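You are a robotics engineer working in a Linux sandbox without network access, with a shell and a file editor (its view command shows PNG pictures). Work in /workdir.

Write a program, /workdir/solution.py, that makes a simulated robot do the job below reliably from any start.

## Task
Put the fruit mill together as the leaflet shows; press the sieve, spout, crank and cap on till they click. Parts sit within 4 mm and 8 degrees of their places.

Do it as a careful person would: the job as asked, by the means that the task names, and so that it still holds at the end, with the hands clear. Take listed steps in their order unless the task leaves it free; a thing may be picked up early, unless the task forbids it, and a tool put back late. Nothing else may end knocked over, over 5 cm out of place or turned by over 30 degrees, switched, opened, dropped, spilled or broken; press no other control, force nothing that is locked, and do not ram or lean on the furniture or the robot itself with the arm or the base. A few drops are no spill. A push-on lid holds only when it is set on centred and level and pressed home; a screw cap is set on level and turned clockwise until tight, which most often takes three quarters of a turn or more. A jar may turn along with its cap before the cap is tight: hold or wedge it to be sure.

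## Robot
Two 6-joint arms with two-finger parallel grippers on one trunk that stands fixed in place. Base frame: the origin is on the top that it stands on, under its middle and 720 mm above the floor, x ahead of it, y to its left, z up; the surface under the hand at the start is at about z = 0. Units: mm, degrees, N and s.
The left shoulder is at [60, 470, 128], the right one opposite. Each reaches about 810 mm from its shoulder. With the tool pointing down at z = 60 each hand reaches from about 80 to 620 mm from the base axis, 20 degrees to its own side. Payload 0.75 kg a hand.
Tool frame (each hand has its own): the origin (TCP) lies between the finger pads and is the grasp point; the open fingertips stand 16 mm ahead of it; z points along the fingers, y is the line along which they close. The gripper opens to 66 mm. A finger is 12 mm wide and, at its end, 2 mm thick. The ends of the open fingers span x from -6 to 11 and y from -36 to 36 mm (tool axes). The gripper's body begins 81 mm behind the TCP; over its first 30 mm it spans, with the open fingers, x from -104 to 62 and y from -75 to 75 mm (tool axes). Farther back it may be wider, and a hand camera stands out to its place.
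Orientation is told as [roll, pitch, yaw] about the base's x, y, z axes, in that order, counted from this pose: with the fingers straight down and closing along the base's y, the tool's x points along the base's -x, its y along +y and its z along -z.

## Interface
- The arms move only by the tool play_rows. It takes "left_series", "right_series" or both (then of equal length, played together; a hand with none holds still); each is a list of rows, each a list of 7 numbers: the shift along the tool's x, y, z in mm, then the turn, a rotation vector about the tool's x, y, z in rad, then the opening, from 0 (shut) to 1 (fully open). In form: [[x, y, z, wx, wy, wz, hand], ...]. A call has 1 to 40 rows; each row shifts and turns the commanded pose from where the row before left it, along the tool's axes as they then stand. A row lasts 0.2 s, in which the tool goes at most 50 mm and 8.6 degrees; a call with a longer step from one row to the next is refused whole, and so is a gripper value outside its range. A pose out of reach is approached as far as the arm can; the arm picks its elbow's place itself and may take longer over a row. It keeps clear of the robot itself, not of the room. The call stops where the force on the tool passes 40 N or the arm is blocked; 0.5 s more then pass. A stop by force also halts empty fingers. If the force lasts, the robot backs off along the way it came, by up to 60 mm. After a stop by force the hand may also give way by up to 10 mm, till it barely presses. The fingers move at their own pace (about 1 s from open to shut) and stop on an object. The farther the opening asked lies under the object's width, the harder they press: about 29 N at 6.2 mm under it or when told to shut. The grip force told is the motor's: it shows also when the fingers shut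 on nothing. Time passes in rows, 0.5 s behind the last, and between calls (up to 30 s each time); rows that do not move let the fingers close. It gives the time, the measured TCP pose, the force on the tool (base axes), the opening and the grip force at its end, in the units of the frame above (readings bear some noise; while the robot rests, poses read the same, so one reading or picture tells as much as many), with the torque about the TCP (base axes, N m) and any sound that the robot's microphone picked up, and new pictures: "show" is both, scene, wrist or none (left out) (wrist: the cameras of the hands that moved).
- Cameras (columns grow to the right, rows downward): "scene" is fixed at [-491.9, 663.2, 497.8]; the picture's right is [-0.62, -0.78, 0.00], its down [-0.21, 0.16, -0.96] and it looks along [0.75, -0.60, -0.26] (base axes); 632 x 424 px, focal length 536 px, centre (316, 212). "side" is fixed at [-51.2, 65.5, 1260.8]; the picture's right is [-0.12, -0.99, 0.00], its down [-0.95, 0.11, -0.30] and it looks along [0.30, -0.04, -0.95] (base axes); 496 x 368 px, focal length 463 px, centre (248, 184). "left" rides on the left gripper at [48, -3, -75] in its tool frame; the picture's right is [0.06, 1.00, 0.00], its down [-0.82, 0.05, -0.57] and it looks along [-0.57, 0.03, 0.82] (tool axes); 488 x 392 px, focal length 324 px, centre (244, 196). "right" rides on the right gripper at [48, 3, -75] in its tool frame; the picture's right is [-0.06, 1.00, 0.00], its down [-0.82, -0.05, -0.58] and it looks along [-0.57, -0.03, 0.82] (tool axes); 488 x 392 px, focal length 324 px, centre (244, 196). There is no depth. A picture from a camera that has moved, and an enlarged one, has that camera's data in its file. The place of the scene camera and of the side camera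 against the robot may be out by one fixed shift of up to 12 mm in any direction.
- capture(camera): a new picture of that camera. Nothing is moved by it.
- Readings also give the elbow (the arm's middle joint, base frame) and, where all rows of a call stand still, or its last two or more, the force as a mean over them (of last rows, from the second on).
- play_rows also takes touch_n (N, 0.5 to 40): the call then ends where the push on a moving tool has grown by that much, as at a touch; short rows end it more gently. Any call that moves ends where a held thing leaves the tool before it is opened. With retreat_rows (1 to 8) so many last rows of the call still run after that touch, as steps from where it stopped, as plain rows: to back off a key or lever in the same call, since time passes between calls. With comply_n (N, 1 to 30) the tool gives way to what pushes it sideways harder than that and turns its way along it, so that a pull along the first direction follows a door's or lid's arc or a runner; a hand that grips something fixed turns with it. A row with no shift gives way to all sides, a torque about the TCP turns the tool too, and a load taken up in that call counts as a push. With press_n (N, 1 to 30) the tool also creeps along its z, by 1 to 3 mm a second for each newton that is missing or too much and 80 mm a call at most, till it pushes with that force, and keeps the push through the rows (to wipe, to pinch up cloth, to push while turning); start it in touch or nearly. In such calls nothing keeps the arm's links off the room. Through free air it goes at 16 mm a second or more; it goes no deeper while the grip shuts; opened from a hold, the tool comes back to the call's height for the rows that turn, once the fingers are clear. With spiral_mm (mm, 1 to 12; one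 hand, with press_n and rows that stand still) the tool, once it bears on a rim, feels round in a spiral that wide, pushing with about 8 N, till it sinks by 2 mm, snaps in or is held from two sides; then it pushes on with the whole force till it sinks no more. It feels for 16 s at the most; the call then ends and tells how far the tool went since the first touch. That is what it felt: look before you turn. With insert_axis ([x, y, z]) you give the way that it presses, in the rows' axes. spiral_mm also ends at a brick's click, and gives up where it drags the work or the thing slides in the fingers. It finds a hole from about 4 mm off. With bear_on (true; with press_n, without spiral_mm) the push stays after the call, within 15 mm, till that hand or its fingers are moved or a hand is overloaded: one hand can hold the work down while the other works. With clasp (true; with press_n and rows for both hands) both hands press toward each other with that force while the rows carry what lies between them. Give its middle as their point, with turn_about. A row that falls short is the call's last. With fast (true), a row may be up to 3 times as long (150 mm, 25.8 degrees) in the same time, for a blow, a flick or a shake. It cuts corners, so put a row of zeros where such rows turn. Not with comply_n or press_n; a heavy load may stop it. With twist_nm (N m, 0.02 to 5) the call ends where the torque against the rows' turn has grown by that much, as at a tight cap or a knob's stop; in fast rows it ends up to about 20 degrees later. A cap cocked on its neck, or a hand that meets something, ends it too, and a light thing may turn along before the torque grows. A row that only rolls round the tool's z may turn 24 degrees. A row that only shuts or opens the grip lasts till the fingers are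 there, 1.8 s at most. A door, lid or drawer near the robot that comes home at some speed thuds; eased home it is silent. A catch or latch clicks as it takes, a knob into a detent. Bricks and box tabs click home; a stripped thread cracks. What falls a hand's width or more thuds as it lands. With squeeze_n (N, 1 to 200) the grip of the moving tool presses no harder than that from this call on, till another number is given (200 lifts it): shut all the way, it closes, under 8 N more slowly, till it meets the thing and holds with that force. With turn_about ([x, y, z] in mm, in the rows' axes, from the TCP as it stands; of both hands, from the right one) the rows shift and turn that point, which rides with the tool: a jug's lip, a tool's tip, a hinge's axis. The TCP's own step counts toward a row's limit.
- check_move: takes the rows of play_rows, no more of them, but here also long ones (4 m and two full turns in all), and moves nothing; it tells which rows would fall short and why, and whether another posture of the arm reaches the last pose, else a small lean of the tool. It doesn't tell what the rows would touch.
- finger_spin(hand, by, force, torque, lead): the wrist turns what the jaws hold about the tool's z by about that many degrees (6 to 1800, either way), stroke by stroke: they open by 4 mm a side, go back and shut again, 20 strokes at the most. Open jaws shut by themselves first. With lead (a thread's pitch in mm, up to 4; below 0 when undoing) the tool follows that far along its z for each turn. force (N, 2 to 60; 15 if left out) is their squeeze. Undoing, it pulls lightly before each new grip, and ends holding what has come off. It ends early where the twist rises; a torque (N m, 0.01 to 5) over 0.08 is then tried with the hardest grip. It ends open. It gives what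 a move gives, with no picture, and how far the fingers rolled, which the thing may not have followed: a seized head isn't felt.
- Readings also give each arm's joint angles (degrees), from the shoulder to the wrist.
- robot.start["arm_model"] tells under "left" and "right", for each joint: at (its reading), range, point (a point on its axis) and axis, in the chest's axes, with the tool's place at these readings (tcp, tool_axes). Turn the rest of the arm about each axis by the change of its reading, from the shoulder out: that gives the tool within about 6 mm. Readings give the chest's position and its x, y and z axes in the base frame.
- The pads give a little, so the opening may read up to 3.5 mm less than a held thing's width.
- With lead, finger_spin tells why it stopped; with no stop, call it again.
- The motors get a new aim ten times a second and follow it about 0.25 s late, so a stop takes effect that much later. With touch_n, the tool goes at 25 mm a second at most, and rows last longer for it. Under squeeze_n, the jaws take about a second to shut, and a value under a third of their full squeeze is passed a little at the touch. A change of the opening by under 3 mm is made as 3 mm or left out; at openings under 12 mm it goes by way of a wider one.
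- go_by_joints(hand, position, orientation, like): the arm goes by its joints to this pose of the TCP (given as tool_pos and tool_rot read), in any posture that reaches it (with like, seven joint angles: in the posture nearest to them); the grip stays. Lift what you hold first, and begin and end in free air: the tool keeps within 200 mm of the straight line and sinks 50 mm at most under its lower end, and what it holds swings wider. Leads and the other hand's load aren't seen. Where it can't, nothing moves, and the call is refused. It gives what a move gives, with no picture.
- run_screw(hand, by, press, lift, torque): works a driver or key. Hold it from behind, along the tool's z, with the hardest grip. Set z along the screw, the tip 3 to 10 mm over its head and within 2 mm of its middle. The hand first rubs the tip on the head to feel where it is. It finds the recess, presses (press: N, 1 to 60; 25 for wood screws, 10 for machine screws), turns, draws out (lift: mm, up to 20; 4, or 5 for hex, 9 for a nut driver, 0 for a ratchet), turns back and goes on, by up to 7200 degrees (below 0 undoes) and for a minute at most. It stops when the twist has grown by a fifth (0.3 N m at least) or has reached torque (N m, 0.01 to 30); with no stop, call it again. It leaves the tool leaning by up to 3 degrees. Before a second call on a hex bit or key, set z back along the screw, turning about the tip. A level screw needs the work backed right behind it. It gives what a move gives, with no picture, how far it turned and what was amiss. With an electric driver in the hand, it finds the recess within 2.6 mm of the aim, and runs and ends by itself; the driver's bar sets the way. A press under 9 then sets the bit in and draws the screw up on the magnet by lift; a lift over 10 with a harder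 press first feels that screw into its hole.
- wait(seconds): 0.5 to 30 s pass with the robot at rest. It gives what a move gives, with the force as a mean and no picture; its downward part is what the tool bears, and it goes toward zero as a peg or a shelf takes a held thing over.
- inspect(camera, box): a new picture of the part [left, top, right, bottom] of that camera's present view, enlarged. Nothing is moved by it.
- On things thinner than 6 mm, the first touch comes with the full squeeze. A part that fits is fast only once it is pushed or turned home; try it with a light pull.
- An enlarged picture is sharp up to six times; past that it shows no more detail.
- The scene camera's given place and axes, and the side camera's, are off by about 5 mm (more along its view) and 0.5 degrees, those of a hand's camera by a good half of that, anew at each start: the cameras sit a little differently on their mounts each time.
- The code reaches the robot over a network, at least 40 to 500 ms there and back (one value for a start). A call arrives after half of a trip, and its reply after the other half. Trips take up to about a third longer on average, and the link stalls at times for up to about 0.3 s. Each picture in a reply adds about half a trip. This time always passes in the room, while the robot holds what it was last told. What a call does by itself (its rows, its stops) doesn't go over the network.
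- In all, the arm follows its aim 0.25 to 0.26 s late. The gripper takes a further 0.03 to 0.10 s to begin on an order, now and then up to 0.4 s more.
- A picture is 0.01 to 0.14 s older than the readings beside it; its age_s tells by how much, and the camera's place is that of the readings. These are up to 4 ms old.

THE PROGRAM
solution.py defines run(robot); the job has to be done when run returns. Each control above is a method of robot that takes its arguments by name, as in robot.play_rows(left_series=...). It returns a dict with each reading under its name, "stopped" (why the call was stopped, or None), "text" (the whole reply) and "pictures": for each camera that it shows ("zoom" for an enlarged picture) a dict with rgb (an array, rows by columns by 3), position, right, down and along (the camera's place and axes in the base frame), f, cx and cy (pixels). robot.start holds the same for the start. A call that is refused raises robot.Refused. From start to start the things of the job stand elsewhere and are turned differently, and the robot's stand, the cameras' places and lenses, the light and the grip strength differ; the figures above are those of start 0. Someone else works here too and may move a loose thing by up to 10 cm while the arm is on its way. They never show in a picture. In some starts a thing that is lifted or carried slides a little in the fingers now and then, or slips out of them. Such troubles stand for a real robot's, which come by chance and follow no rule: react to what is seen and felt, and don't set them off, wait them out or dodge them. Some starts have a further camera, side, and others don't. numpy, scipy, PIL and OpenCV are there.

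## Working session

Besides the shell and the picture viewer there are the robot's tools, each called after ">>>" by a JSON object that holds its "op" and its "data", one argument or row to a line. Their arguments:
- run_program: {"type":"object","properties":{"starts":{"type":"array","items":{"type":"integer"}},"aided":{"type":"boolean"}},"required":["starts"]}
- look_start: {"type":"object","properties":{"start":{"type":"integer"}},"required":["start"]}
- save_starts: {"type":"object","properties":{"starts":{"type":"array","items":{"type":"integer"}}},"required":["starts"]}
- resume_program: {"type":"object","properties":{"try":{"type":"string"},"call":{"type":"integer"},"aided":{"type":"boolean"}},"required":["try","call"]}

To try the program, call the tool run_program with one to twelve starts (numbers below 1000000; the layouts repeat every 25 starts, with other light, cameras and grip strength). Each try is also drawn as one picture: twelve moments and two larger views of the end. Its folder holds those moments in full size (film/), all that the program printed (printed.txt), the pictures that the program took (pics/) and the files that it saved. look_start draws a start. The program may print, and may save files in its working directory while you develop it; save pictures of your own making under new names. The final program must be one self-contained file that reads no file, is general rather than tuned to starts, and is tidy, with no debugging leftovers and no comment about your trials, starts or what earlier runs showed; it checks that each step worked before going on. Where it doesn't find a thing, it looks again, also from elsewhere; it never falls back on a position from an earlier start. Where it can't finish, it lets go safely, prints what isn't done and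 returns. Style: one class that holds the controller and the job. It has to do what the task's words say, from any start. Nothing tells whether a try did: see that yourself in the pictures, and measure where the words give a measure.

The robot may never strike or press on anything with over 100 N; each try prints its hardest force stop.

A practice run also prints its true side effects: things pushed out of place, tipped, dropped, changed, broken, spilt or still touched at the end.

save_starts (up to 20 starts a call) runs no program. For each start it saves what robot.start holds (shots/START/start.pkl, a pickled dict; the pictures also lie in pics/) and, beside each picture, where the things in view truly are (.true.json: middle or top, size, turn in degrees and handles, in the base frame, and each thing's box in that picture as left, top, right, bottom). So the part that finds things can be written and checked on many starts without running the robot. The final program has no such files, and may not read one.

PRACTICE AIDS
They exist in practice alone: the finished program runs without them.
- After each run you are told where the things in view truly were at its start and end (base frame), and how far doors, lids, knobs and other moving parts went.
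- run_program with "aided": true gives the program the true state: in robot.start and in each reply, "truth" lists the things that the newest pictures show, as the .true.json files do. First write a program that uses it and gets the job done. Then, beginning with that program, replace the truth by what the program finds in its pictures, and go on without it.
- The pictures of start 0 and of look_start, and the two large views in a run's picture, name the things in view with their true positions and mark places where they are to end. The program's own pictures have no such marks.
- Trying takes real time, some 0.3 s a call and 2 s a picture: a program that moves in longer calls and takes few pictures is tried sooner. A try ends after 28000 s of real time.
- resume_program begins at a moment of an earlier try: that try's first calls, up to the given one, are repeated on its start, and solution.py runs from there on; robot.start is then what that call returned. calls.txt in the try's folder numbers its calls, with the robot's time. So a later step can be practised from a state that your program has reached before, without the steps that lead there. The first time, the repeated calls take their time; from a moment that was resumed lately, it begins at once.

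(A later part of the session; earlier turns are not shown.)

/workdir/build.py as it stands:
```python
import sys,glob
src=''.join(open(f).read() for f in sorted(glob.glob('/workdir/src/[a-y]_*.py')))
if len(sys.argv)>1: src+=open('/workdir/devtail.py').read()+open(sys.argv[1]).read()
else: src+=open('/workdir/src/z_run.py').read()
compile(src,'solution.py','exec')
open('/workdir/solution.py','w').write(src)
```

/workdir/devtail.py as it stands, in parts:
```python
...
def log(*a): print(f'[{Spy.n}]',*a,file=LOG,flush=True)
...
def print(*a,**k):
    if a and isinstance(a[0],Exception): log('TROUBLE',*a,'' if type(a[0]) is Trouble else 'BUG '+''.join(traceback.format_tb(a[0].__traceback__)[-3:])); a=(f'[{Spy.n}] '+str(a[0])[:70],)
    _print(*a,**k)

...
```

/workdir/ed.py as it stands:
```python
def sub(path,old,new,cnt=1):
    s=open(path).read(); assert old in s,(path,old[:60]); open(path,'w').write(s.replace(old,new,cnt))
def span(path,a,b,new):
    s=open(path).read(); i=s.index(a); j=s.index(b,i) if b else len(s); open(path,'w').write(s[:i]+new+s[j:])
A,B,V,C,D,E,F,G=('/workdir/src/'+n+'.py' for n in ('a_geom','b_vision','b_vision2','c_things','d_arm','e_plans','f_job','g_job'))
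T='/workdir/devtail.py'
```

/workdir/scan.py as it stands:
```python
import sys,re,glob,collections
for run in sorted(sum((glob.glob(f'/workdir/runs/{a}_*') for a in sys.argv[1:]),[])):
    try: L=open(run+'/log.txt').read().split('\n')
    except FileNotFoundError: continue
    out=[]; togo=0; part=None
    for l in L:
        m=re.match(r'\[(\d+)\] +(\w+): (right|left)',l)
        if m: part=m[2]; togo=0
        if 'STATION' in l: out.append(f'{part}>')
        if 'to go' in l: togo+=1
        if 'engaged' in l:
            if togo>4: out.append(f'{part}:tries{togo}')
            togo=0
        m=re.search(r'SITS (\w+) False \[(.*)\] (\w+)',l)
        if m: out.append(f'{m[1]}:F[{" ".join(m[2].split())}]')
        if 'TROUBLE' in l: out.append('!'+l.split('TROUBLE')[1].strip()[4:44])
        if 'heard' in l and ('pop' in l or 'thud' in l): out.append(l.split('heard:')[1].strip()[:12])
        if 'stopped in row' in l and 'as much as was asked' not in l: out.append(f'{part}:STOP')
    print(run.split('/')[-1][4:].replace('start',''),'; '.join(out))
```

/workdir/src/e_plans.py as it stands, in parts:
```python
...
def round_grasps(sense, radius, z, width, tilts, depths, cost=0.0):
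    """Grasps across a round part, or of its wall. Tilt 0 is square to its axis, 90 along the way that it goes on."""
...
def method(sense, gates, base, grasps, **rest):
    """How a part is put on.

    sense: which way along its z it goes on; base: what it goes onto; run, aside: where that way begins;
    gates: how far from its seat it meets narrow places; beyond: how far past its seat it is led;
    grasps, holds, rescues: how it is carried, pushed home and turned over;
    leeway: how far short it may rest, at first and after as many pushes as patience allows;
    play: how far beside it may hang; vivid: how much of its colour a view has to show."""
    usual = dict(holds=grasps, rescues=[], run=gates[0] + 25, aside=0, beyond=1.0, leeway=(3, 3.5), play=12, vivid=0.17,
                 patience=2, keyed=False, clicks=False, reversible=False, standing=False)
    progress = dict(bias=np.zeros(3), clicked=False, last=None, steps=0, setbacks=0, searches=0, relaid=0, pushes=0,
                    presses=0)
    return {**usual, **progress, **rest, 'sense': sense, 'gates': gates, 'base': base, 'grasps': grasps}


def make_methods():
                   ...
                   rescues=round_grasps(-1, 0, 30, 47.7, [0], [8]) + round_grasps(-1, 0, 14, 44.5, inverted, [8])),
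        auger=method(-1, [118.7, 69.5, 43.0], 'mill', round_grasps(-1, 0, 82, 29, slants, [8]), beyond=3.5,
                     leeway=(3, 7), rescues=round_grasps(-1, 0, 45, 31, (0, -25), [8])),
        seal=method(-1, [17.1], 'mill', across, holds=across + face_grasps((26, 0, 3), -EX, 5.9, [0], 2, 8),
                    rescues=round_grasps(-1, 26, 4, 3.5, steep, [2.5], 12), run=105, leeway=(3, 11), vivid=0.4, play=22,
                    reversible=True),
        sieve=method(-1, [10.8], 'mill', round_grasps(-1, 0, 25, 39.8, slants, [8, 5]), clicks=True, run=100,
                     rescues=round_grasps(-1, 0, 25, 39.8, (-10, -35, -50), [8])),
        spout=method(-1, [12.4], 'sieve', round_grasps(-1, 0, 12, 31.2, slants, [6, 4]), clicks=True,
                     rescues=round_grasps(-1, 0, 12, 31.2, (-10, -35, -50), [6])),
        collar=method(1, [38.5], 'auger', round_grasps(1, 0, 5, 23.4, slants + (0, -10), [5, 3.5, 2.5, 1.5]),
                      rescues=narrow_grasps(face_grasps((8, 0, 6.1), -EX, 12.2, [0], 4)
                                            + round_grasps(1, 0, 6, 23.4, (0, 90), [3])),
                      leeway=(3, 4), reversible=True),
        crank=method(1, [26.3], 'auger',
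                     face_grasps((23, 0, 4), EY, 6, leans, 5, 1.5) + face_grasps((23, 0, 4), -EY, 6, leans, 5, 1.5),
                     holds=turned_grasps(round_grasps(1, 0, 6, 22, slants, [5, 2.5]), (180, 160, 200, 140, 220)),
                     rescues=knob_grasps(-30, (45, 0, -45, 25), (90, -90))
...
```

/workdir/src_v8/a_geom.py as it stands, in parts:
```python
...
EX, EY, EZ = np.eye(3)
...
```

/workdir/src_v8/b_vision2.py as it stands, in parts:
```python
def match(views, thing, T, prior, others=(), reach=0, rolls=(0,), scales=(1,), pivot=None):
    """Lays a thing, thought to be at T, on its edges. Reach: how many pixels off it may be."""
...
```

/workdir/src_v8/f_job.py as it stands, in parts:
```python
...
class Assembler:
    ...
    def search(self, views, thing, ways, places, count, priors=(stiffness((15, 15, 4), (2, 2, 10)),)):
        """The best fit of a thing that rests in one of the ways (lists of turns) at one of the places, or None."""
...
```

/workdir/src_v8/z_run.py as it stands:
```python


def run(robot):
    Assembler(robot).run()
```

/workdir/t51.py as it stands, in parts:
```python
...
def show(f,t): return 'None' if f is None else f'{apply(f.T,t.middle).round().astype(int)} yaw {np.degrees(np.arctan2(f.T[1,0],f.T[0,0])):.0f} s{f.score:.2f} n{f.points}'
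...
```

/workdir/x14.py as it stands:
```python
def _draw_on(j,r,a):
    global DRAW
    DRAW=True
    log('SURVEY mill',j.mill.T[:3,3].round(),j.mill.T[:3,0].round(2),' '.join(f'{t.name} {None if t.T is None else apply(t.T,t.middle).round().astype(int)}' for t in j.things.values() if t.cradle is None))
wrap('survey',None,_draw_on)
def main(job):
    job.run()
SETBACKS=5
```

```bash
cd /workdir && grep -v "tint\|approach\|match" runs/072_start265/log.txt | head -50 | cut -c1-220; grep "match sieve" runs/072_start265/log.txt | head -22; echo ======; grep -v "tint\|approach" runs/071_start285/log.txt | awk -F'[][]' '$2>=196 && $2<=250' | grep -v "^\[22[3-9]\].*match\|^\[23[0-3]\].*match" | cut -c1-260
```

```text
[327] checkpoint trouble327
[327] FIND AGAIN sieve [ 357.25 -211.03  104.9 ]
[333] FOUND sieve [ 358. -231.   99.] [ 0. -1. -0.]
[333] FIND AGAIN crank [357.25 -56.    73.39]
[339] FOUND crank [367. -54.  73.] [-0. -1.  0.]
[339] SITS sieve False [20.2  5.8  0.3] False
[339] sieve: right cost 3.1 g0.0 w39.8 d8.0 pick z[-0.   0.5 -0.9] x[ 0.  -0.9 -0.5] put z[ 0.   0.5 -0.9] x[-0.  -0.9 -0.5]
[340]   grip 57.8 -> 58.0 0.1
[350]   grip 0 -> 39.8 33.5
[352]   to go 22.2
[358]   to go 3.3
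[358] engaged 10.8 at [ 3.3  0.  -0. ] rot [0.1 1.4 0.2] aim [-4.   5.2  2.5] F [ 6. -5.  1.] gap 39.8
[367] REPLY None heard: snap
[368] press 4 4 3 10 12 17 20 19 20! 2 side [-2.99 -0.6 ] drag 8
[368] after at [ 1.1  1.  -0.6] rot [-0.  -0.   0.2] aim [-2.   3.1  6.9] F [ 2. -1. -1.] gap 39.8
[368] seated at [2.9 0.6 0.5] rot [-0.  -1.3  0.1] aim [-2.   3.1  6.9] F [ 2. -1. -1.] gap 39.8
[369]   grip 46.8 -> 46.8 0.1
[371]   grip 66.0 -> 65.8 0.0
[372] SITS sieve True [0.8 0.4 0.4] True
[372] checkpoint sieve
[372] SITS crank False [ 0.   0.6 17.1] True
[373]   grip 66.0 -> 66.0 0.1
[377]   grip 66.0 -> 66.0 0.1
[386]   grip 22.2 -> 22.2 0.0
[387]   grip 45.6 -> 45.2 0.0
[389]   grip 66.0 -> 66.0 0.1
[391] SITS crank True [1.  0.8 1.2] True
[391] checkpoint crank
[391] cap: left cost 11.4 g1.2 w21.2 d2.5 pick z[-0.  -0.3 -1. ] x[ 0.   1.  -0.3] put z[ 0.3 -0.3 -0.9] x[ 0.1  1.  -0.2]
[392]   grip 39.2 -> 39.0 0.1
[400]   grip 0 -> 20.5 33.0
[403] PUT cap final
[405]   to go 36.5
[408]   to go 20.7
[414]   to go 8.0
[414] engaged 12.2 at [-8.  0. -0.] rot [-0.1 -0.1 -0.1] aim [ 3.4 -1.6  7.9] F [-14.  -7.  -3.] gap 20.5
[426] REPLY None heard: snap
[427] press 19 10 8 6 -5 18 5 15 16 11 10 26! -2 side [-6.91 -3.1 ] drag 26
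[427] after at [-3.  -1.5 -0.4] rot [ 0.1 -0.3 -0.2] aim [ 0.7 -1.8 14.5] F [ 2.  2. -1.] gap 20.5
[427] seated at [-2.4 -1.7 -0.1] rot [0.1 0.1 0. ] aim [ 0.7 -1.8 14.5] F [ 2.  2. -1.] gap 20.5
[428]   grip 28.2 -> 28.5 0.0
[430]   grip 66.0 -> 66.0 0.0
[431] SITS cap True [2.6 2.1 0.5] True
[431] checkpoint cap
[431] hopper: right cost 0.8 g0.0 w3.6 d7.5 pick z[ 0.  0. -1.] x[-1.  -0.2 -0. ] put z[ 0.  0. -1.] x[0.9 0.3 0. ]
[432]   grip 21.6 -> 21.4 0.0
[439]   grip 0 -> 1.0 32.9
[442] PUT hopper final
[444]   to go 35.0
[446]   to go 29.8
[333]   match sieve 0.25 693 [1.  6.2 0. ] [-0.2  0.   1.9]
[333]   match sieve 0.2 561 [ 2.9  1.3 -3.8] [ 3.  -0.  -1.6]
[333]   match sieve 0.51 538 [ 0.5 -6.2 -5.8] [ 0.3 -0.   0.2]
[333]   match sieve 0.51 538 [ 0.5  0.8 -5.8] [ 0.2 -0.   0.2]
[333]   match sieve 0.51 538 [ 0.4  7.8 -5.7] [ 0.2 -0.   0.2]
[333]   match sieve 0.11 784 [ 0.8  5.5 -1.7] [-1.4  3.1  1. ]
[333]   match sieve 0.17 887 [ 2.  -1.4 -4.2] [ 4.   0.  -2.8]
[333]   match sieve 0.14 829 [ 0.4 -3.4 -6.5] [-0.5  0.   0. ]
[333]   match sieve 0.12 842 [ 0.8  5.1 -3.7] [ 1.9 -0.  -1.1]
[333]   match sieve 0.11 766 [ 0.2  4.2 -2.7] [ 1.3 -0.   0.2]
[333]   match sieve 0.09 721 [-2.5  1.8 -5. ] [ 2.7 -0.   2. ]
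[333]   match sieve 0.08 692 [-0.3  3.5  2.9] [-2.  -0.  -0.5]
[333]   match sieve 0.08 683 [-3.5 -3.4 -1.7] [-1.5 -0.   1.2]
[333]   match sieve 0.07 636 [ 3.9  0.3 -5.1] [-2.7  0.  -3.7]
[333]   match sieve 0.11 487 [ -3.1 -10.6  -2.7] [ 0.6 -0.7 -0. ]
[333]   match sieve 0.04 534 [-0.5  0.3  0.5] [ 0.  -0.5  0. ]
[333]   match sieve 0.08 714 [-0.2 -1.   4.3] [ 0.2  0.1 -0. ]
[333]   match sieve 0.11 614 [-13.5 -14.   -8.1] [ 0.  -1.8  0.4]
[333]   match sieve 0.18 522 [0.1 3.  0.4] [-0.   0.   0.4]
[333]   match sieve 0.14 293 [11.3 14.4 -1.4] [ 0.6 -0.  -2.8]
[333]   match sieve 0.15 168 [10.6 -1.7  0.4] [ 0.4 -2.1 -0. ]
[333]   match sieve 0.05 558 [0.2 0.2 0.6] [ 0.2  0.4 -0. ]
======
[196]   match seal 0.57 142 [-0.4 -0.7  1.1] [-0.3 -0.   0. ]
[200]   match seal 0.47 138 [ 0.  -0.1 -0.1] [0.  0.2 0. ]
[203]   grip 0 -> 53.4 10.0
[204]   match seal 0.4 125 [-0.1 -0.8  1. ] [-0.3 -0.   0.3]
[205]   match seal 0.38 125 [ 0.  -0.1  0. ] [ 0.  0. -0.]
[205]   match mill 0.42 466 [-0.5 -0.9  1.3] [-0.4 -0.1 -0.2]
[205]   to go 4.2
[206] seated at [ 2.8 -0.2  1. ] rot [-0.2 -0.4 -0.4] aim [-5.1  2.   0.2] F [ 13. -12.   0.] gap 53.3
[207]   grip 62.6 -> 62.3 0.1
[209]   grip 66.0 -> 66.0 0.0
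[210]   match mill 0.42 535 [-0.4 -0.6  1.1] [ 0.1 -0.1 -0.1]
[210]   match seal 0.58 140 [ 0.1  1.1 -1.5] [0.5 0.1 0.2]
[210] SITS seal True [2.  0.5 0.2] False
[210] checkpoint seal
[210] sieve: right cost 3.1 g0.0 w39.8 d8.0 pick z[-0.   0.5 -0.9] x[ 0.  -0.9 -0.5] put z[ 0.   0.5 -0.9] x[-0.  -0.9 -0.5]
[211]   grip 57.8 -> 58.0 0.0
[213]   match loaded 0.43 322 [11.4  1.4  1.1] [ 0.3 -0.1 -1.3]
[213]   match sieve 0.46 217 [-0.  -0.4  0.3] [-0.3 -0.   0. ]
[216]   match loaded 0.43 292 [-0.1  0.4  0.2] [ 0.1  0.  -0. ]
[216]   match sieve 0.43 220 [ 0.  -0.1  0.1] [-0.1 -0.   0. ]
[218]   grip 0 -> 38.7 27.9
[219]   match sieve 0.41 173 [ 0.1 -0.9  0.1] [0.4 0.  0.4]
[220] REPLY stopped in row 11 (right hand): the held thing left the tool; the commanded pose is now the measured one stopped in row 11 (right hand): the held thing left the tool; the commanded pose is now the measured one
[220] TROUBLE the right arm was stopped: stopped in row 11 (right hand): the held thing left the tool; the commanded pose is now the measured one 
[220] checkpoint trouble220
[221]   grip 0 -> 0.0 19.7
[222] TROUBLE the sieve is not in the fingers 
[223]   grip 51.8 -> 51.6 0.0
[223] FIND AGAIN sieve [312.23  95.52  81.52]
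[223] RESTATE [ 0.  -0.8  0.6  0.7 -0.2 -0.6] True
[224]   restated [-0.  -0.6  0.   0.1 -0.  -0.1]
[235]   match mill 0.0 0 [-0.  0. -0.] [0. 0. 0.]
[235]   match rack 0.32 263 [10.   0.2  1.8] [ 0.5  0.  -0.7]
[238]   match mill 0.0 0 [-0.  0. -0.] [0. 0. 0.]
[238]   match rack 0.4 262 [9.8 1.9 0.8] [ 0.1 -0.2 -0.9]
[238]   match sieve 0.26 907 [-0.4  1.8 -0.1] [0.  0.  0.6]
[238]   match sieve 0.1 997 [-1.4 -3.6 -1.6] [-1.7  1.  -0. ]
[238]   match sieve 0.1 925 [3.3 6.7 0.2] [ 0.8 -0.5 -0.3]
[238]   match sieve 0.07 896 [-0.2 -9.2 -3.1] [0.3 0.8 0.1]
[238]   match sieve 0.17 740 [ 0.2  1.3 -0.2] [ 0.3 -0.   0.8]
[238]   match sieve 0.11 1011 [3.  3.3 1.9] [ 1.5  0.4 -0.9]
[238]   match sieve 0.1 1062 [-5.5 -5.7 -2.9] [-1.2  0.3  0.4]
[238]   match sieve 0.1 1050 [ 0.3 -2.8  1.4] [ 0.4 -0.2 -0. ]
[238]   match sieve 0.06 1105 [ 7.1 -7.4 -3.2] [-0.3 -0.8 -0. ]
[238]   match sieve 0.09 1150 [ 1.1 -0.3  0.9] [ 0.9 -0.5 -0.1]
[238]   match sieve 0.27 944 [ 1.8 -0.2  7.9] [ 2.1 -0.1  2.5]
[238]   match sieve 0.26 908 [ 0.   0.1 -0.1] [ 0.2 -0.1  0. ]
[238]   match sieve 0.13 869 [ 0.6 -1.3  5.6] [3.  3.5 2.5]
[238]   match sieve 0.14 842 [ 5.7  0.3 -0.1] [-1.7 -0.3 -0.4]
[238]   match sieve 0.12 764 [ 7.5 -5.2 -3. ] [4.1 0.7 0.5]
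[238]   match sieve 0.13 729 [2.  6.2 2.2] [ 1.   1.1 -1.9]
[238]   match sieve 0.13 832 [1.5 0.4 0.4] [ 1.6 -0.  -1.2]
[238]   match sieve 0.14 829 [ 0.7  0.1 -0.3] [ 0.3 -0.  -1.1]
[238]   match sieve 0.12 1032 [-4.3 -0.4 -6.2] [-4.7 -9.8 -3.5]
[238]   match sieve 0.12 927 [-0.   0.2  0.7] [ -2.2 -10.1  -5.8]
[238]   match sieve 0.11 1167 [ 1.1 -3.9 -1.4] [-1.7  2.2 -3.7]
[238]   match sieve 0.12 1168 [ 0.5  0.1 -1. ] [-0.2 -4.8  1.9]
[238] FOUND sieve [304.  96.  40.] [ 0.04 -1.    0.  ]
[238] sieve: right cost 7.1 g0.0 w39.8 d8.0 pick z[-0.   0.5 -0.9] x[ 0.  -0.9 -0.5] put z[ 0.   0.5 -0.9] x[-0.  -0.9 -0.5]
[239]   grip 57.8 -> 57.6 0.0
[242]   match loaded 0.42 341 [11.6  1.6  1.4] [-0.  -0.2 -1.4]
[242]   match sieve 0.44 242 [-0.  -0.1  0.1] [-0. -0.  0.]
[244]   match loaded 0.44 286 [-0.3  0.5  0.1] [ 0.1 -0.1  0. ]
[244]   match sieve 0.44 216 [0. 0. 0.] [ 0. -0.  0.]
[246]   grip 0 -> 39.3 28.2
[247]   match sieve 0.39 166 [ 0.1 -1.3  0.5] [ 0.4  0.  -0.1]
[249]   match sieve 0.34 165 [-0.   0.3 -0.2] [1.3 0.  0.1]
[249] PUT sieve final
```

```bash
cd /workdir && awk '/spout: right/{f=1} f{print} /checkpoint spout/{exit}' runs/071_start266/log.txt | grep -v "tint\|match mill" | cut -c1-130 | head -120; python3 scan.py 06 | grep -o "spout:tries[0-9]*" | sort | uniq -c
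```

```text
[226] spout: right cost 3.0 g0.0 w31.2 d6.0 pick z[ 0.   0.5 -0.9] x[-0.  -0.9 -0.5] put z[-0.   0.5 -0.9] x[ 0.  -0.9 -0.5]
[227]   grip 49.2 -> 49.0 0.0
[229]   match loaded 0.43 440 [ 0.5 -0.4  0. ] [0.1 0.1 0.2]
[229]   match spout 0.57 161 [-0.  -0.5  0.4] [-0.4  0.   0.2]
[230]   approach 0.8/-0.3
[231]   match loaded 0.45 347 [0.2 0.1 0.1] [-0.   0.  -0.1]
[231]   match spout 0.54 161 [-0.  -0.3  0.2] [-0.3  0.   0.1]
[233]   approach 1.3/-0.0 0.7/-0.2
[234]   grip 0 -> 30.0 33.1
[235]   match spout 0.54 155 [-0.1 -0.4  0.4] [-0.3 -0.  -0.6]
[237]   match spout 0.54 156 [ 0.   0.1 -0. ] [ 0.1  0.  -0. ]
[237] PUT spout final
[239]   match spout 0.53 155 [-0.1 -0.4  0.3] [ 0.1 -0.   0.2]
[239]   match sieve 0.43 252 [-0.3 -0.3 -1.1] [-0.   0.  -0.3]
[239]   to go 37.3
[240]   approach 0.6/0.3
[241]   match spout 0.53 155 [-0.  0.  0.] [0.2 0.  0.1]
[241]   match sieve 0.46 236 [-0.4 -0.1 -1. ] [ 0.  -0.  -0.4]
[241]   to go 21.3
[243]   approach 0.9/-0.7 0.3/0.7
[245]   match spout 0.49 155 [ 0.   0.  -0.1] [-0.2 -0.  -0.1]
[245]   match sieve 0.48 227 [-0.4 -0.1 -1. ] [-0.  -0.  -0.3]
[245]   to go 14.4
[246]   approach 0.3/-0.1
[248]   match spout 0.49 155 [ 0.  0. -0.] [ 0.1  0.  -0. ]
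[248]   match sieve 0.48 224 [-0.4 -0.1 -1. ] [-0.  -0.  -0.3]
[248]   to go 14.2
[251]   approach 1.1/0.2 0.9/-0.1 0.6/-0.1
[253]   match spout 0.5 154 [-0.  -0.1  0.1] [0.4 0.  0.1]
[253]   match sieve 0.48 228 [-0.4 -0.3 -1.1] [-0.  -0.  -0.4]
[253]   to go 14.4
[254]   approach 0.6/-0.0
[256]   match spout 0.5 154 [-0.1  0.   0.2] [ 0.5 -0.   0.2]
[256]   match sieve 0.5 229 [-0.4 -0.3 -1. ] [-0.   0.  -0.3]
[256]   to go 14.5
[257]   approach 0.2/0.1
[259]   match spout 0.51 154 [ 0.1 -0.  -0.2] [ 0.2  0.  -0.2]
[259]   match sieve 0.48 234 [-0.4 -0.3 -1.2] [ 0.   0.  -0.3]
[259]   to go 14.1
[260]   approach 0.3/-0.2
[262]   match spout 0.49 154 [-0.   0.1  0.1] [0.4 0.  0.2]
[262]   match sieve 0.46 244 [-0.3 -0.3 -1. ] [ 0.1  0.  -0.3]
[262]   to go 14.4
[263]   approach 0.2/-0.2
[265]   match spout 0.5 154 [ 0.   0.1 -0.2] [ 0.1  0.  -0.1]
[265]   match sieve 0.49 237 [-0.3 -0.2 -1. ] [-0.  -0.  -0.3]
[265]   to go 14.2
[266]   approach 0.2/-0.0
[268]   match spout 0.51 155 [ 0.  -0.1  0.1] [1.  0.  0.1]
[268]   match sieve 0.48 230 [-0.4 -0.3 -1.1] [ 0.1  0.  -0.3]
[268]   to go 14.2
[272]   approach 1.5/0.4 1.1/0.1 1.0/-1.4 0.5/-0.6
[274]   match spout 0.5 155 [0.  0.1 0. ] [0.3 0.  0.1]
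[274]   match sieve 0.49 255 [-0.3 -0.3 -1. ] [ 0.   0.  -0.3]
[274]   to go 14.2
[278]   approach 0.6/0.9 1.4/-0.9 0.6/-0.6 0.5/0.4
[280]   match spout 0.5 153 [-0. -0.  0.] [0.5 0.  0.1]
[280]   match sieve 0.51 233 [-0.3  0.1 -0.8] [ 0.1  0.  -0.4]
[280]   to go 12.5
[281]   approach 0.5/0.3
[283]   match spout 0.5 152 [-0.   0.   0.1] [ 0.2 -0.   0.2]
[283]   match sieve 0.48 243 [-0.3 -0.  -0.8] [ 0.1  0.  -0.3]
[283]   to go 13.8
[286]   approach 1.0/0.4 1.0/-0.5 0.7/-0.4
[288]   match spout 0.53 153 [ 0.   0.1 -0.2] [-0.1  0.  -0.1]
[288]   match sieve 0.51 246 [-0.3 -0.4 -1. ] [ 0.   0.  -0.3]
[288]   to go 14.2
[291]   approach 1.5/-0.1 1.4/0.6 0.3/-0.6
[293]   match spout 0.5 152 [-0.  -0.1  0.2] [0.5 0.  0. ]
[293]   match sieve 0.49 231 [-0.3 -0.  -0.9] [ 0.1  0.  -0.3]
[293]   to go 13.0
[294]   approach 0.4/0.3
[296]   match spout 0.52 152 [-0.   0.1  0. ] [0.2 0.  0.1]
[296]   match sieve 0.51 249 [-0.3 -0.5 -1.1] [ 0.1  0.  -0.3]
[296]   to go 14.9
[297]   approach 0.4/0.2
[299]   match spout 0.5 153 [ 0.1  0.1 -0.1] [ 0.2  0.  -0.2]
[299]   match sieve 0.5 239 [-0.2 -0.  -0.9] [ 0.1  0.  -0.3]
[299]   to go 12.9
[303]   approach 0.9/0.4 0.8/-0.9 0.9/-0.5 0.2/0.5
[305]   match spout 0.51 152 [-0.1 -0.1  0.1] [ 0.1 -0.   0.1]
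[305]   match sieve 0.49 226 [-0.2  0.  -0.8] [ 0.  -0.  -0.4]
[305]   to go 13.4
[308]   approach 1.1/0.3 1.8/-0.1 0.0/-0.5
[310]   match spout 0.49 152 [ 0.  -0.   0.1] [ 0.1  0.  -0.1]
[310]   match sieve 0.5 257 [-0.2 -0.1 -0.7] [ 0.   0.  -0.3]
[310]   to go 13.8
[311]   approach 0.5/0.4
[313]   match spout 0.53 153 [ 0.  -0.2  0.2] [ 0.1  0.  -0.1]
[313]   match sieve 0.51 220 [-0.3 -0.1 -0.8] [ 0.1  0.  -0.3]
[313]   to go 8.4
[313] engaged 12.4 at [ 8.4 -0.   0. ] rot [ 0.2 -0.   0.5] aim [-3.1  4.   3.8] F [ 3. -7.  0.] gap 30.0
[322] REPLY None heard: snap
[323] press 7 1 3 7 11 14 17 17 24! -3 side [-9.48  4.1 ] drag 4
[323] after at [ 1.4 -0.8  0.7] rot [-0.1  0.1  0.3] aim [0.1 2.4 5.6] F [-3.  4.  1.] gap 30.0
[323] seated at [ 1.4 -1.3  0.8] rot [-0.1 -4.3 -0.1] aim [0.1 2.4 5.6] F [-3.  4.  1.] gap 30.0
[324]   grip 38.2 -> 38.0 0.0
[326]   grip 66.0 -> 66.0 0.1
[327]   match spout 0.46 161 [ 1.1  0.4 -0.6] [-0.2 -5.4 -0.3]
[327] SITS spout True [1.6 1.1 0.1] True
[327] checkpoint spout
```

```bash
cd /workdir && python3 scan.py '05?' '06?' '07?' | grep -o "[a-z]*:tries[0-9]*" | sort -V | uniq -c | awk '{printf "%s×%s ",$2,$1}'; echo; ls -d runs/0[567]* | wc -l
```

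```text
auger:tries9×1 bowl:tries5×1 bowl:tries9×1 cap:tries5×1 cap:tries6×1 cap:tries7×1 crank:tries5×3 crank:tries7×1 crank:tries10×1 pusher:tries6×1 pusher:tries11×1 spout:tries5×4 spout:tries6×1 spout:tries7×14 spout:tries9×3 spout:tries12×1 spout:tries20×1 
88
```

```bash
cd /workdir && cat > st2.py <<'E'
import glob,re,collections,sys
D=collections.defaultdict(collections.Counter)
for run in sorted(sum((glob.glob(f'runs/{a}*') for a in sys.argv[1:]),[])):
    try: L=open(run+'/log.txt').read().split('\n')
    except FileNotFoundError: continue
    part=None; n=None
    for l in L:
        m=re.match(r'\[(\d+)\] +(\w+): (right|left) cost',l)
        if m: part=m[2]+m[3][0]; n=None
        if 'PUT' in l and 'final' in l: n=-2
        if 'to go' in l and n is not None: n+=1
        m=re.search(r'engaged (\S+)',l)
        if m and n is not None: D[part,m[1]][n-1]+=1; n=0
for k,v in sorted(D.items()): print(k,sorted(v.items()))
E
python3 st2.py 05 06 07; grep -n "'spout'\|'sieve'" -A2 src/c_things.py | head -30
```

```text
('augerr', '118.7') [(0, 70), (1, 1)]
('augerr', '40.875617929539864') [(1, 1)]
('augerr', '43.0') [(0, 28), (1, 6), (2, 1)]
('augerr', '49.2') [(0, 35), (8, 1)]
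('augerr', '69.5') [(0, 55), (1, 16)]
('bowlr', '4') [(0, 71), (2, 1)]
('capl', '12.2') [(0, 38), (1, 3), (2, 1), (3, 1)]
('capr', '12.2') [(0, 23), (4, 1)]
('collarl', '38.5') [(0, 54), (1, 1)]
('collarr', '38.5') [(0, 11)]
('crankr', '26.3') [(0, 52), (1, 9), (2, 3), (4, 1), (7, 1)]
('cupr', '4') [(0, 71)]
('hopperr', '20.4') [(0, 62), (1, 5)]
('pusherr', '21.5') [(0, 50), (1, 3), (3, 1), (8, 1)]
('pusherr', '68') [(0, 13)]
('sealr', '17.1') [(0, 69), (1, 1)]
('siever', '10.8') [(0, 68), (1, 1)]
('spoutr', '12.4') [(0, 26), (1, 17), (2, 4), (3, 1), (4, 14), (6, 3), (9, 1), (17, 1)]
114:        make_thing('sieve', [lathe([(24.9, 0), (27.9, 0), (27.9, 13.8), (21.5, 13.8, 0.5), (13.1, 72.8, 0.5),
115-                                    (15.9, 72.8), (15.9, 76), (12.5, 76, 0.5), (12.5, 88.4), (5.1, 88.4), (5.1, 76, 0),
116-                                    (17.6, 10.7), (24.9, 10.7, 0.5), (24.9, 0)])],
--
118:        make_thing('spout', [lathe([(13, 0), (15.6, 0), (15.6, 21.9, 0.4), (11.7, 36), (9.1, 36), (13, 21.9, 0),
119-                                    (13, 0)])],
120-                   dict(red=band(10, (5, 28), 4)), place=on_axis(117.2), cradle=in_rack(31.9, -47.5)),
```

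```bash
cd /workdir && python3 - <<'E'
from ed import *
sub(E,'''round_grasps(-1, 0, 12, 31.2, slants, [6, 4]), clicks=True,
''','''round_grasps(-1, 0, 12, 31.2, slants, [6, 4]), clicks=True, bias=0.7 * EZ,
''')
sub(E,'''    play: how far beside it may hang; vivid: how much of its colour a view has to show."""''','''    play: how far beside it may hang; vivid: how much of its colour a view has to show;
    bias: how far off its seat it is aimed."""''')
E
awk 'length>120{print FILENAME": "FNR}' src/*.py; python3 build.py x14.py; cp -r src src_v9
```

```text
(no output)
```

>>> {"op": "run_program", "data": {
  "starts": [269,270,271,272,273,274]
}}

```text
start 269: the program ran to its end; ended at 1073 s after 482 calls; force stops 0; side effects: none; picture: runs/073_start269/film.png
truly, at the start (base frame, mm): pulp bowl middle [228.0, -455.0, 24.0], turned 174.0 degrees; peel cup middle [212.0, -168.0, 26.0], turned 162.0 degrees; auger middle [202.0, 12.0, 40.0], turned -98.0 degrees; mill seal middle [375.0, 79.0, 40.0], turned -15.0 degrees; brass collar middle [358.0, 24.0, 40.0], turned -127.0 degrees; hopper middle [451.0, -407.0, 31.0], turned -131.0 degrees; pusher middle [341.0, -265.0, 57.0], turned -13.0 degrees; cone sieve middle [284.0, 59.0, 40.0], turned 86.0 degrees; peel spout middle [280.0, -42.0, 40.0], turned 86.0 degrees; crank middle [407.0, -52.0, 41.0], turned -3.0 degrees; crank cap middle [438.0, 31.0, 40.0], turned 91.0 degrees; washer middle [245.0, 332.0, 19.0], turned -90.0 degrees; drain disc middle [330.0, 322.0, 13.0], turned -90.0 degrees; spindle middle [335.0, 207.0, 65.0], turned -90.0 degrees; press basket middle [295.0, 687.0, 38.0], turned -90.0 degrees; press handle middle [415.0, 312.0, 17.0], turned -90.0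 degrees
truly, at the end (base frame, mm): pulp bowl middle [355.0, -265.0, 32.0], turned 47.0 degrees; peel cup middle [356.0, -341.0, 34.0], turned 92.0 degrees; auger middle [355.0, -206.0, 104.0], turned -180.0 degrees; mill seal middle [355.0, -216.0, 104.0], turned 180.0 degrees; brass collar middle [355.0, -144.0, 104.0], turned 180.0 degrees; hopper middle [354.0, -186.0, 168.0], turned -133.0 degrees; pusher middle [353.0, -187.0, 186.0], turned 137.0 degrees; cone sieve middle [355.0, -264.0, 105.0], turned 16.0 degrees; peel spout middle [355.0, -314.0, 105.0], turned 6.0 degrees; crank middle [354.0, -106.0, 72.0], turned -3.0 degrees; crank cap middle [355.0, -113.0, 104.0], turned -1.0 degrees; washer middle [245.0, 332.0, 19.0], turned -90.0 degrees; drain disc middle [330.0, 322.0, 13.0], turned -90.0 degrees; hopper holder middle [428.0, -514.0, 11.0], turned -87.0 degrees; spindle middle [335.0, 207.0, 65.0], turned -90.0 degrees; press basket middle [295.0, 687.0, 38.0], turned -90.0 degrees
The mill is put together.
calls 482 real 605

start 270: the program ran to its end; ended at 1713 s after 639 calls; force stops 0; side effects: none; picture: runs/073_start270/film.png
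truly, at the start (base frame, mm): pulp bowl middle [159.0, -222.0, 24.0], turned -130.0 degrees; peel cup middle [397.0, -213.0, 26.0], turned 11.0 degrees; auger middle [175.0, 96.0, 40.0], turned -105.0 degrees; mill seal middle [355.0, 141.0, 40.0], turned -22.0 degrees; brass collar middle [331.0, 89.0, 40.0], turned -134.0 degrees; hopper middle [493.0, -452.0, 37.0], turned 124.0 degrees; pusher middle [136.0, -322.0, 49.0], turned -18.0 degrees; cone sieve middle [262.0, 132.0, 40.0], turned 79.0 degrees; peel spout middle [245.0, 32.0, 40.0], turned 79.0 degrees; crank middle [370.0, 7.0, 41.0], turned -10.0 degrees; crank cap middle [411.0, 85.0, 40.0], turned 84.0 degrees; drying rack middle [300.0, 74.0, 17.0], turned -100.0 degrees; spindle middle [285.0, 257.0, 65.0], turned -90.0 degrees; wing nut middle [365.0, 254.0, 19.0], turned -90.0 degrees; wing nut middle [200.0, 254.0, 19.0], turned -90.0 degrees; hopper holder middle [375.0, -455.0, 11.0], turned -90.0 degrees
truly, at the end (base frame, mm): pulp bowl middle [304.0, -217.0, 32.0], turned 125.0 degrees; peel cup middle [304.0, -292.0, 34.0], turned 22.0 degrees; auger middle [305.0, -156.0, 104.0], turned 180.0 degrees; mill seal middle [305.0, -167.0, 104.0], turned -2.0 degrees; brass collar middle [305.0, -94.0, 104.0], turned 180.0 degrees; hopper middle [305.0, -137.0, 168.0], turned -43.0 degrees; pusher middle [304.0, -137.0, 186.0], turned 141.0 degrees; cone sieve middle [305.0, -214.0, 105.0], turned 1.0 degrees; peel spout middle [305.0, -264.0, 105.0], turned 1.0 degrees; crank middle [307.0, -56.0, 72.0], turned -179.0 degrees; crank cap middle [305.0, -63.0, 104.0], turned -10.0 degrees; spindle middle [285.0, 257.0, 65.0], turned -90.0 degrees; drain disc middle [280.0, 372.0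, 13.0], turned -90.0 degrees; hopper holder middle [375.0, -455.0, 11.0], turned -90.0 degrees; press handle middle [365.0, 362.0, 17.0], turned -90.0 degrees; washer middle [195.0, 382.0, 19.0], turned -90.0 degrees
[276] the collar is not where it was seen
[296] the collar is not where it was seen
[327] the collar cannot be taken where it lies
[381] the collar is not where it was seen
The mill is put together.
calls 639 real 927

start 271: the program ran to its end; ended at 1072 s after 498 calls; force stops 0; side effects: none; picture: runs/073_start271/film.png
truly, at the start (base frame, mm): pulp bowl middle [222.0, -405.0, 24.0], turned -24.0 degrees; peel cup middle [219.0, -216.0, 26.0], turned -94.0 degrees; auger middle [199.0, 31.0, 40.0], turned -92.0 degrees; mill seal middle [364.0, 116.0, 40.0], turned -9.0 degrees; brass collar middle [352.0, 60.0, 40.0], turned -120.0 degrees; hopper middle [576.0, -560.0, 31.0], turned 168.0 degrees; pusher middle [453.0, -381.0, 49.0], turned -145.0 degrees; cone sieve middle [275.0, 86.0, 40.0], turned 92.0 degrees; peel spout middle [282.0, -15.0, 40.0], turned 92.0 degrees; crank middle [409.0, -11.0, 41.0], turned 4.0 degrees; crank cap middle [431.0, 75.0, 40.0], turned 97.0 degrees; hopper holder middle [465.0, -480.0, 11.0], turned -89.0 degrees; leaflet middle [634.0, 502.0, 133.0], turned -90.0 degrees; press handle middle [415.0, 312.0, 17.0], turned -90.0 degrees; drain disc middle [330.0, 322.0, 13.0], turned -90.0 degrees; washer middle [245.0, 332.0, 19.0], turned -90.0 degrees
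truly, at the end (base frame, mm): pulp bowl middle [354.0, -266.0, 32.0], turned 153.0 degrees; peel cup middle [354.0, -343.0, 34.0], turned -174.0 degrees; auger middle [355.0, -206.0, 104.0], turned -180.0 degrees; mill seal middle [355.0, -216.0, 104.0], turned 0.0 degrees; brass collar middle [355.0, -143.0, 104.0], turned 179.0 degrees; hopper middle [356.0, -186.0, 168.0], turned -160.0 degrees; pusher middle [357.0, -187.0, 186.0], turned -125.0 degrees; cone sieve middle [355.0, -264.0, 105.0], turned 2.0 degrees; peel spout middle [355.0, -314.0, 105.0], turned 2.0 degrees; crank middle [354.0, -106.0, 72.0], turned -4.0 degrees; crank cap middle [355.0, -113.0, 104.0], turned -179.0 degrees; washer middle [245.0, 332.0, 19.0], turned -90.0 degrees; drain disc middle [330.0, 322.0, 13.0], turned -90.0 degrees; hopper holder middle [465.0, -480.0, 11.0], turned -89.0 degrees; spindle middle [335.0, 207.0, 65.0], turned -90.0 degrees; press handle middle [415.0, 312.0, 17.0], turned -90.0 degrees
The mill is put together.
calls 498 real 600

start 272: the program ran to its end; ended at 1002 s after 462 calls; force stops 0; side effects: none; picture: runs/073_start272/film.png
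truly, at the start (base frame, mm): pulp bowl middle [222.0, -335.0, 24.0], turned 18.0 degrees; peel cup middle [218.0, -223.0, 26.0], turned 132.0 degrees; auger middle [199.0, -57.0, 40.0], turned -91.0 degrees; mill seal middle [362.0, 30.0, 40.0], turned -8.0 degrees; brass collar middle [352.0, -26.0, 40.0], turned -120.0 degrees; hopper middle [413.0, -517.0, 45.0], turned 48.0 degrees; pusher middle [470.0, -374.0, 49.0], turned 23.0 degrees; cone sieve middle [275.0, -1.0, 40.0], turned 93.0 degrees; peel spout middle [283.0, -101.0, 40.0], turned 93.0 degrees; crank middle [410.0, -95.0, 41.0], turned 5.0 degrees; crank cap middle [431.0, -9.0, 40.0], turned 98.0 degrees; leaflet middle [634.0, 452.0, 133.0], turned -90.0 degrees; press basket middle [295.0, 637.0, 38.0], turned -90.0 degrees; hopper holder middle [337.0, -537.0, 11.0], turned -80.0 degrees; leaflet middle [625.0, -256.0, 133.0], turned -88.0 degrees; juice pan middle [441.0, 652.0, 12.0], turned -90.0 degrees
truly, at the end (base frame, mm): pulp bowl middle [354.0, -315.0, 32.0], turned 101.0 degrees; peel cup middle [355.0, -391.0, 34.0], turned 62.0 degrees; auger middle [355.0, -255.0, 104.0], turned -180.0 degrees; mill seal middle [355.0, -267.0, 104.0], turned 0.0 degrees; brass collar middle [355.0, -193.0, 104.0], turned -180.0 degrees; hopper middle [354.0, -236.0, 168.0], turned 21.0 degrees; pusher middle [353.0, -237.0, 186.0], turned -127.0 degrees; cone sieve middle [355.0, -314.0, 105.0], turned 1.0 degrees; peel spout middle [355.0, -364.0, 105.0], turned 1.0 degrees; crank middle [355.0, -156.0, 72.0], turned -10.0 degrees; crank cap middle [355.0, -163.0, 104.0], turned -173.0 degrees; hopper holder middle [337.0, -537.0, 11.0], turned -80.0 degrees; press basket middle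 [295.0, 637.0, 38.0], turned -90.0 degrees; washer middle [245.0, 282.0, 19.0], turned -90.0 degrees; drain disc middle [330.0, 272.0, 13.0], turned -90.0 degrees; press handle middle [415.0, 262.0, 17.0], turned -90.0 degrees
The mill is put together.
calls 462 real 583

start 273: the program ran to its end; ended at 1044 s after 442 calls; force stops 0; side effects: none; picture: runs/073_start273/film.png
truly, at the start (base frame, mm): pulp bowl middle [394.0, -444.0, 24.0], turned -105.0 degrees; peel cup middle [157.0, -269.0, 26.0], turned 115.0 degrees; auger middle [136.0, -71.0, 40.0], turned -88.0 degrees; mill seal middle [295.0, 25.0, 40.0], turned -5.0 degrees; brass collar middle [287.0, -31.0, 40.0], turned -117.0 degrees; hopper middle [569.0, -552.0, 37.0], turned -71.0 degrees; pusher middle [231.0, -368.0, 49.0], turned 16.0 degrees; cone sieve middle [209.0, -10.0, 40.0], turned 96.0 degrees; peel spout middle [222.0, -111.0, 40.0], turned 96.0 degrees; crank middle [349.0, -98.0, 41.0], turned 7.0 degrees; crank cap middle [365.0, -11.0, 40.0], turned 101.0 degrees; press basket middle [245.0, 637.0, 38.0], turned -90.0 degrees; hopper holder middle [375.0, -555.0, 11.0], turned -90.0 degrees; leaflet middle [584.0, 452.0, 133.0], turned -90.0 degrees; drain disc middle [280.0, 272.0, 13.0], turned -90.0 degrees; washer middle [195.0, 282.0, 19.0], turned -90.0 degrees
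truly, at the end (base frame, mm): pulp bowl middle [305.0, -315.0, 32.0], turned -178.0 degrees; peel cup middle [304.0, -392.0, 34.0], turned -64.0 degrees; auger middle [305.0, -256.0, 104.0], turned 180.0 degrees; mill seal middle [305.0, -266.0, 104.0], turned 0.0 degrees; brass collar middle [305.0, -194.0, 104.0], turned 180.0 degrees; hopper middle [305.0, -237.0, 168.0], turned -67.0 degrees; pusher middle [305.0, -238.0, 186.0], turned 27.0 degrees; cone sieve middle [305.0, -314.0, 105.0], turned 1.0 degrees; peel spout middle [305.0, -364.0, 105.0], turned 176.0 degrees; crank middle [304.0, -156.0, 72.0], turned -5.0 degrees; crank cap middle [305.0, -163.0, 104.0], turned -1.0 degrees; hopper holder middle [375.0, -555.0, 11.0], turned -90.0 degrees; press basket middle [245.0, 637.0, 38.0], turned -90.0 degrees; leaflet middle [584.0, 452.0, 133.0], turned -90.0 degrees; drain disc middle [280.0, 272.0, 13.0], turned -90.0 degrees; washer middle [195.0, 282.0, 19.0], turned -90.0 degrees
The mill is put together.
calls 442 real 593

start 274: the program ran to its end; ended at 996 s after 418 calls; force stops 0; side effects: none; picture: runs/073_start274/film.png
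truly, at the start (base frame, mm): pulp bowl middle [404.0, -281.0, 24.0], turned 39.0 degrees; peel cup middle [75.0, -322.0, 26.0], turned 120.0 degrees; auger middle [171.0, 27.0, 40.0], turned -84.0 degrees; mill seal middle [322.0, 134.0, 40.0], turned -1.0 degrees; brass collar middle [318.0, 77.0, 40.0], turned -113.0 degrees; hopper middle [316.0, -436.0, 45.0], turned -136.0 degrees; pusher middle [187.0, -171.0, 49.0], turned -169.0 degrees; cone sieve middle [239.0, 92.0, 40.0], turned 100.0 degrees; peel spout middle [259.0, -7.0, 40.0], turned 100.0 degrees; crank middle [385.0, 15.0, 41.0], turned 12.0 degrees; crank cap middle [395.0, 103.0, 40.0], turned 105.0 degrees; drying rack middle [296.0, 52.0, 17.0], turned -78.0 degrees; spindle middle [285.0, 257.0, 65.0], turned -90.0 degrees; wing nut middle [365.0, 254.0, 19.0], turned -90.0 degrees; wing nut middle [200.0, 254.0, 19.0], turned -90.0 degrees; leaflet middle [584.0, -160.0, 133.0], turned -90.0 degrees
truly, at the end (base frame, mm): pulp bowl middle [305.0, -215.0, 32.0], turned 121.0 degrees; peel cup middle [306.0, -293.0, 34.0], turned 22.0 degrees; auger middle [305.0, -156.0, 104.0], turned 180.0 degrees; mill seal middle [305.0, -167.0, 104.0], turned -179.0 degrees; brass collar middle [305.0, -94.0, 104.0], turned -180.0 degrees; hopper middle [304.0, -136.0, 168.0], turned -129.0 degrees; pusher middle [304.0, -136.0, 186.0], turned -48.0 degrees; cone sieve middle [305.0, -214.0, 105.0], turned 179.0 degrees; peel spout middle [305.0, -264.0, 105.0], turned 177.0 degrees; crank middle [306.0, -56.0, 72.0], turned -160.0 degrees; crank cap middle [305.0, -63.0, 104.0], turned -179.0 degrees; hopper holder middle [306.0, -467.0, 11.0], turned -101.0 degrees; spindle middle [285.0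, 257.0, 65.0], turned -90.0 degrees; drain disc middle [280.0, 372.0, 13.0], turned -90.0 degrees; press handle middle [365.0, 362.0, 17.0], turned -90.0 degrees; washer middle [195.0, 382.0, 19.0], turned -90.0 degrees
The mill is put together.
calls 418 real 547
```

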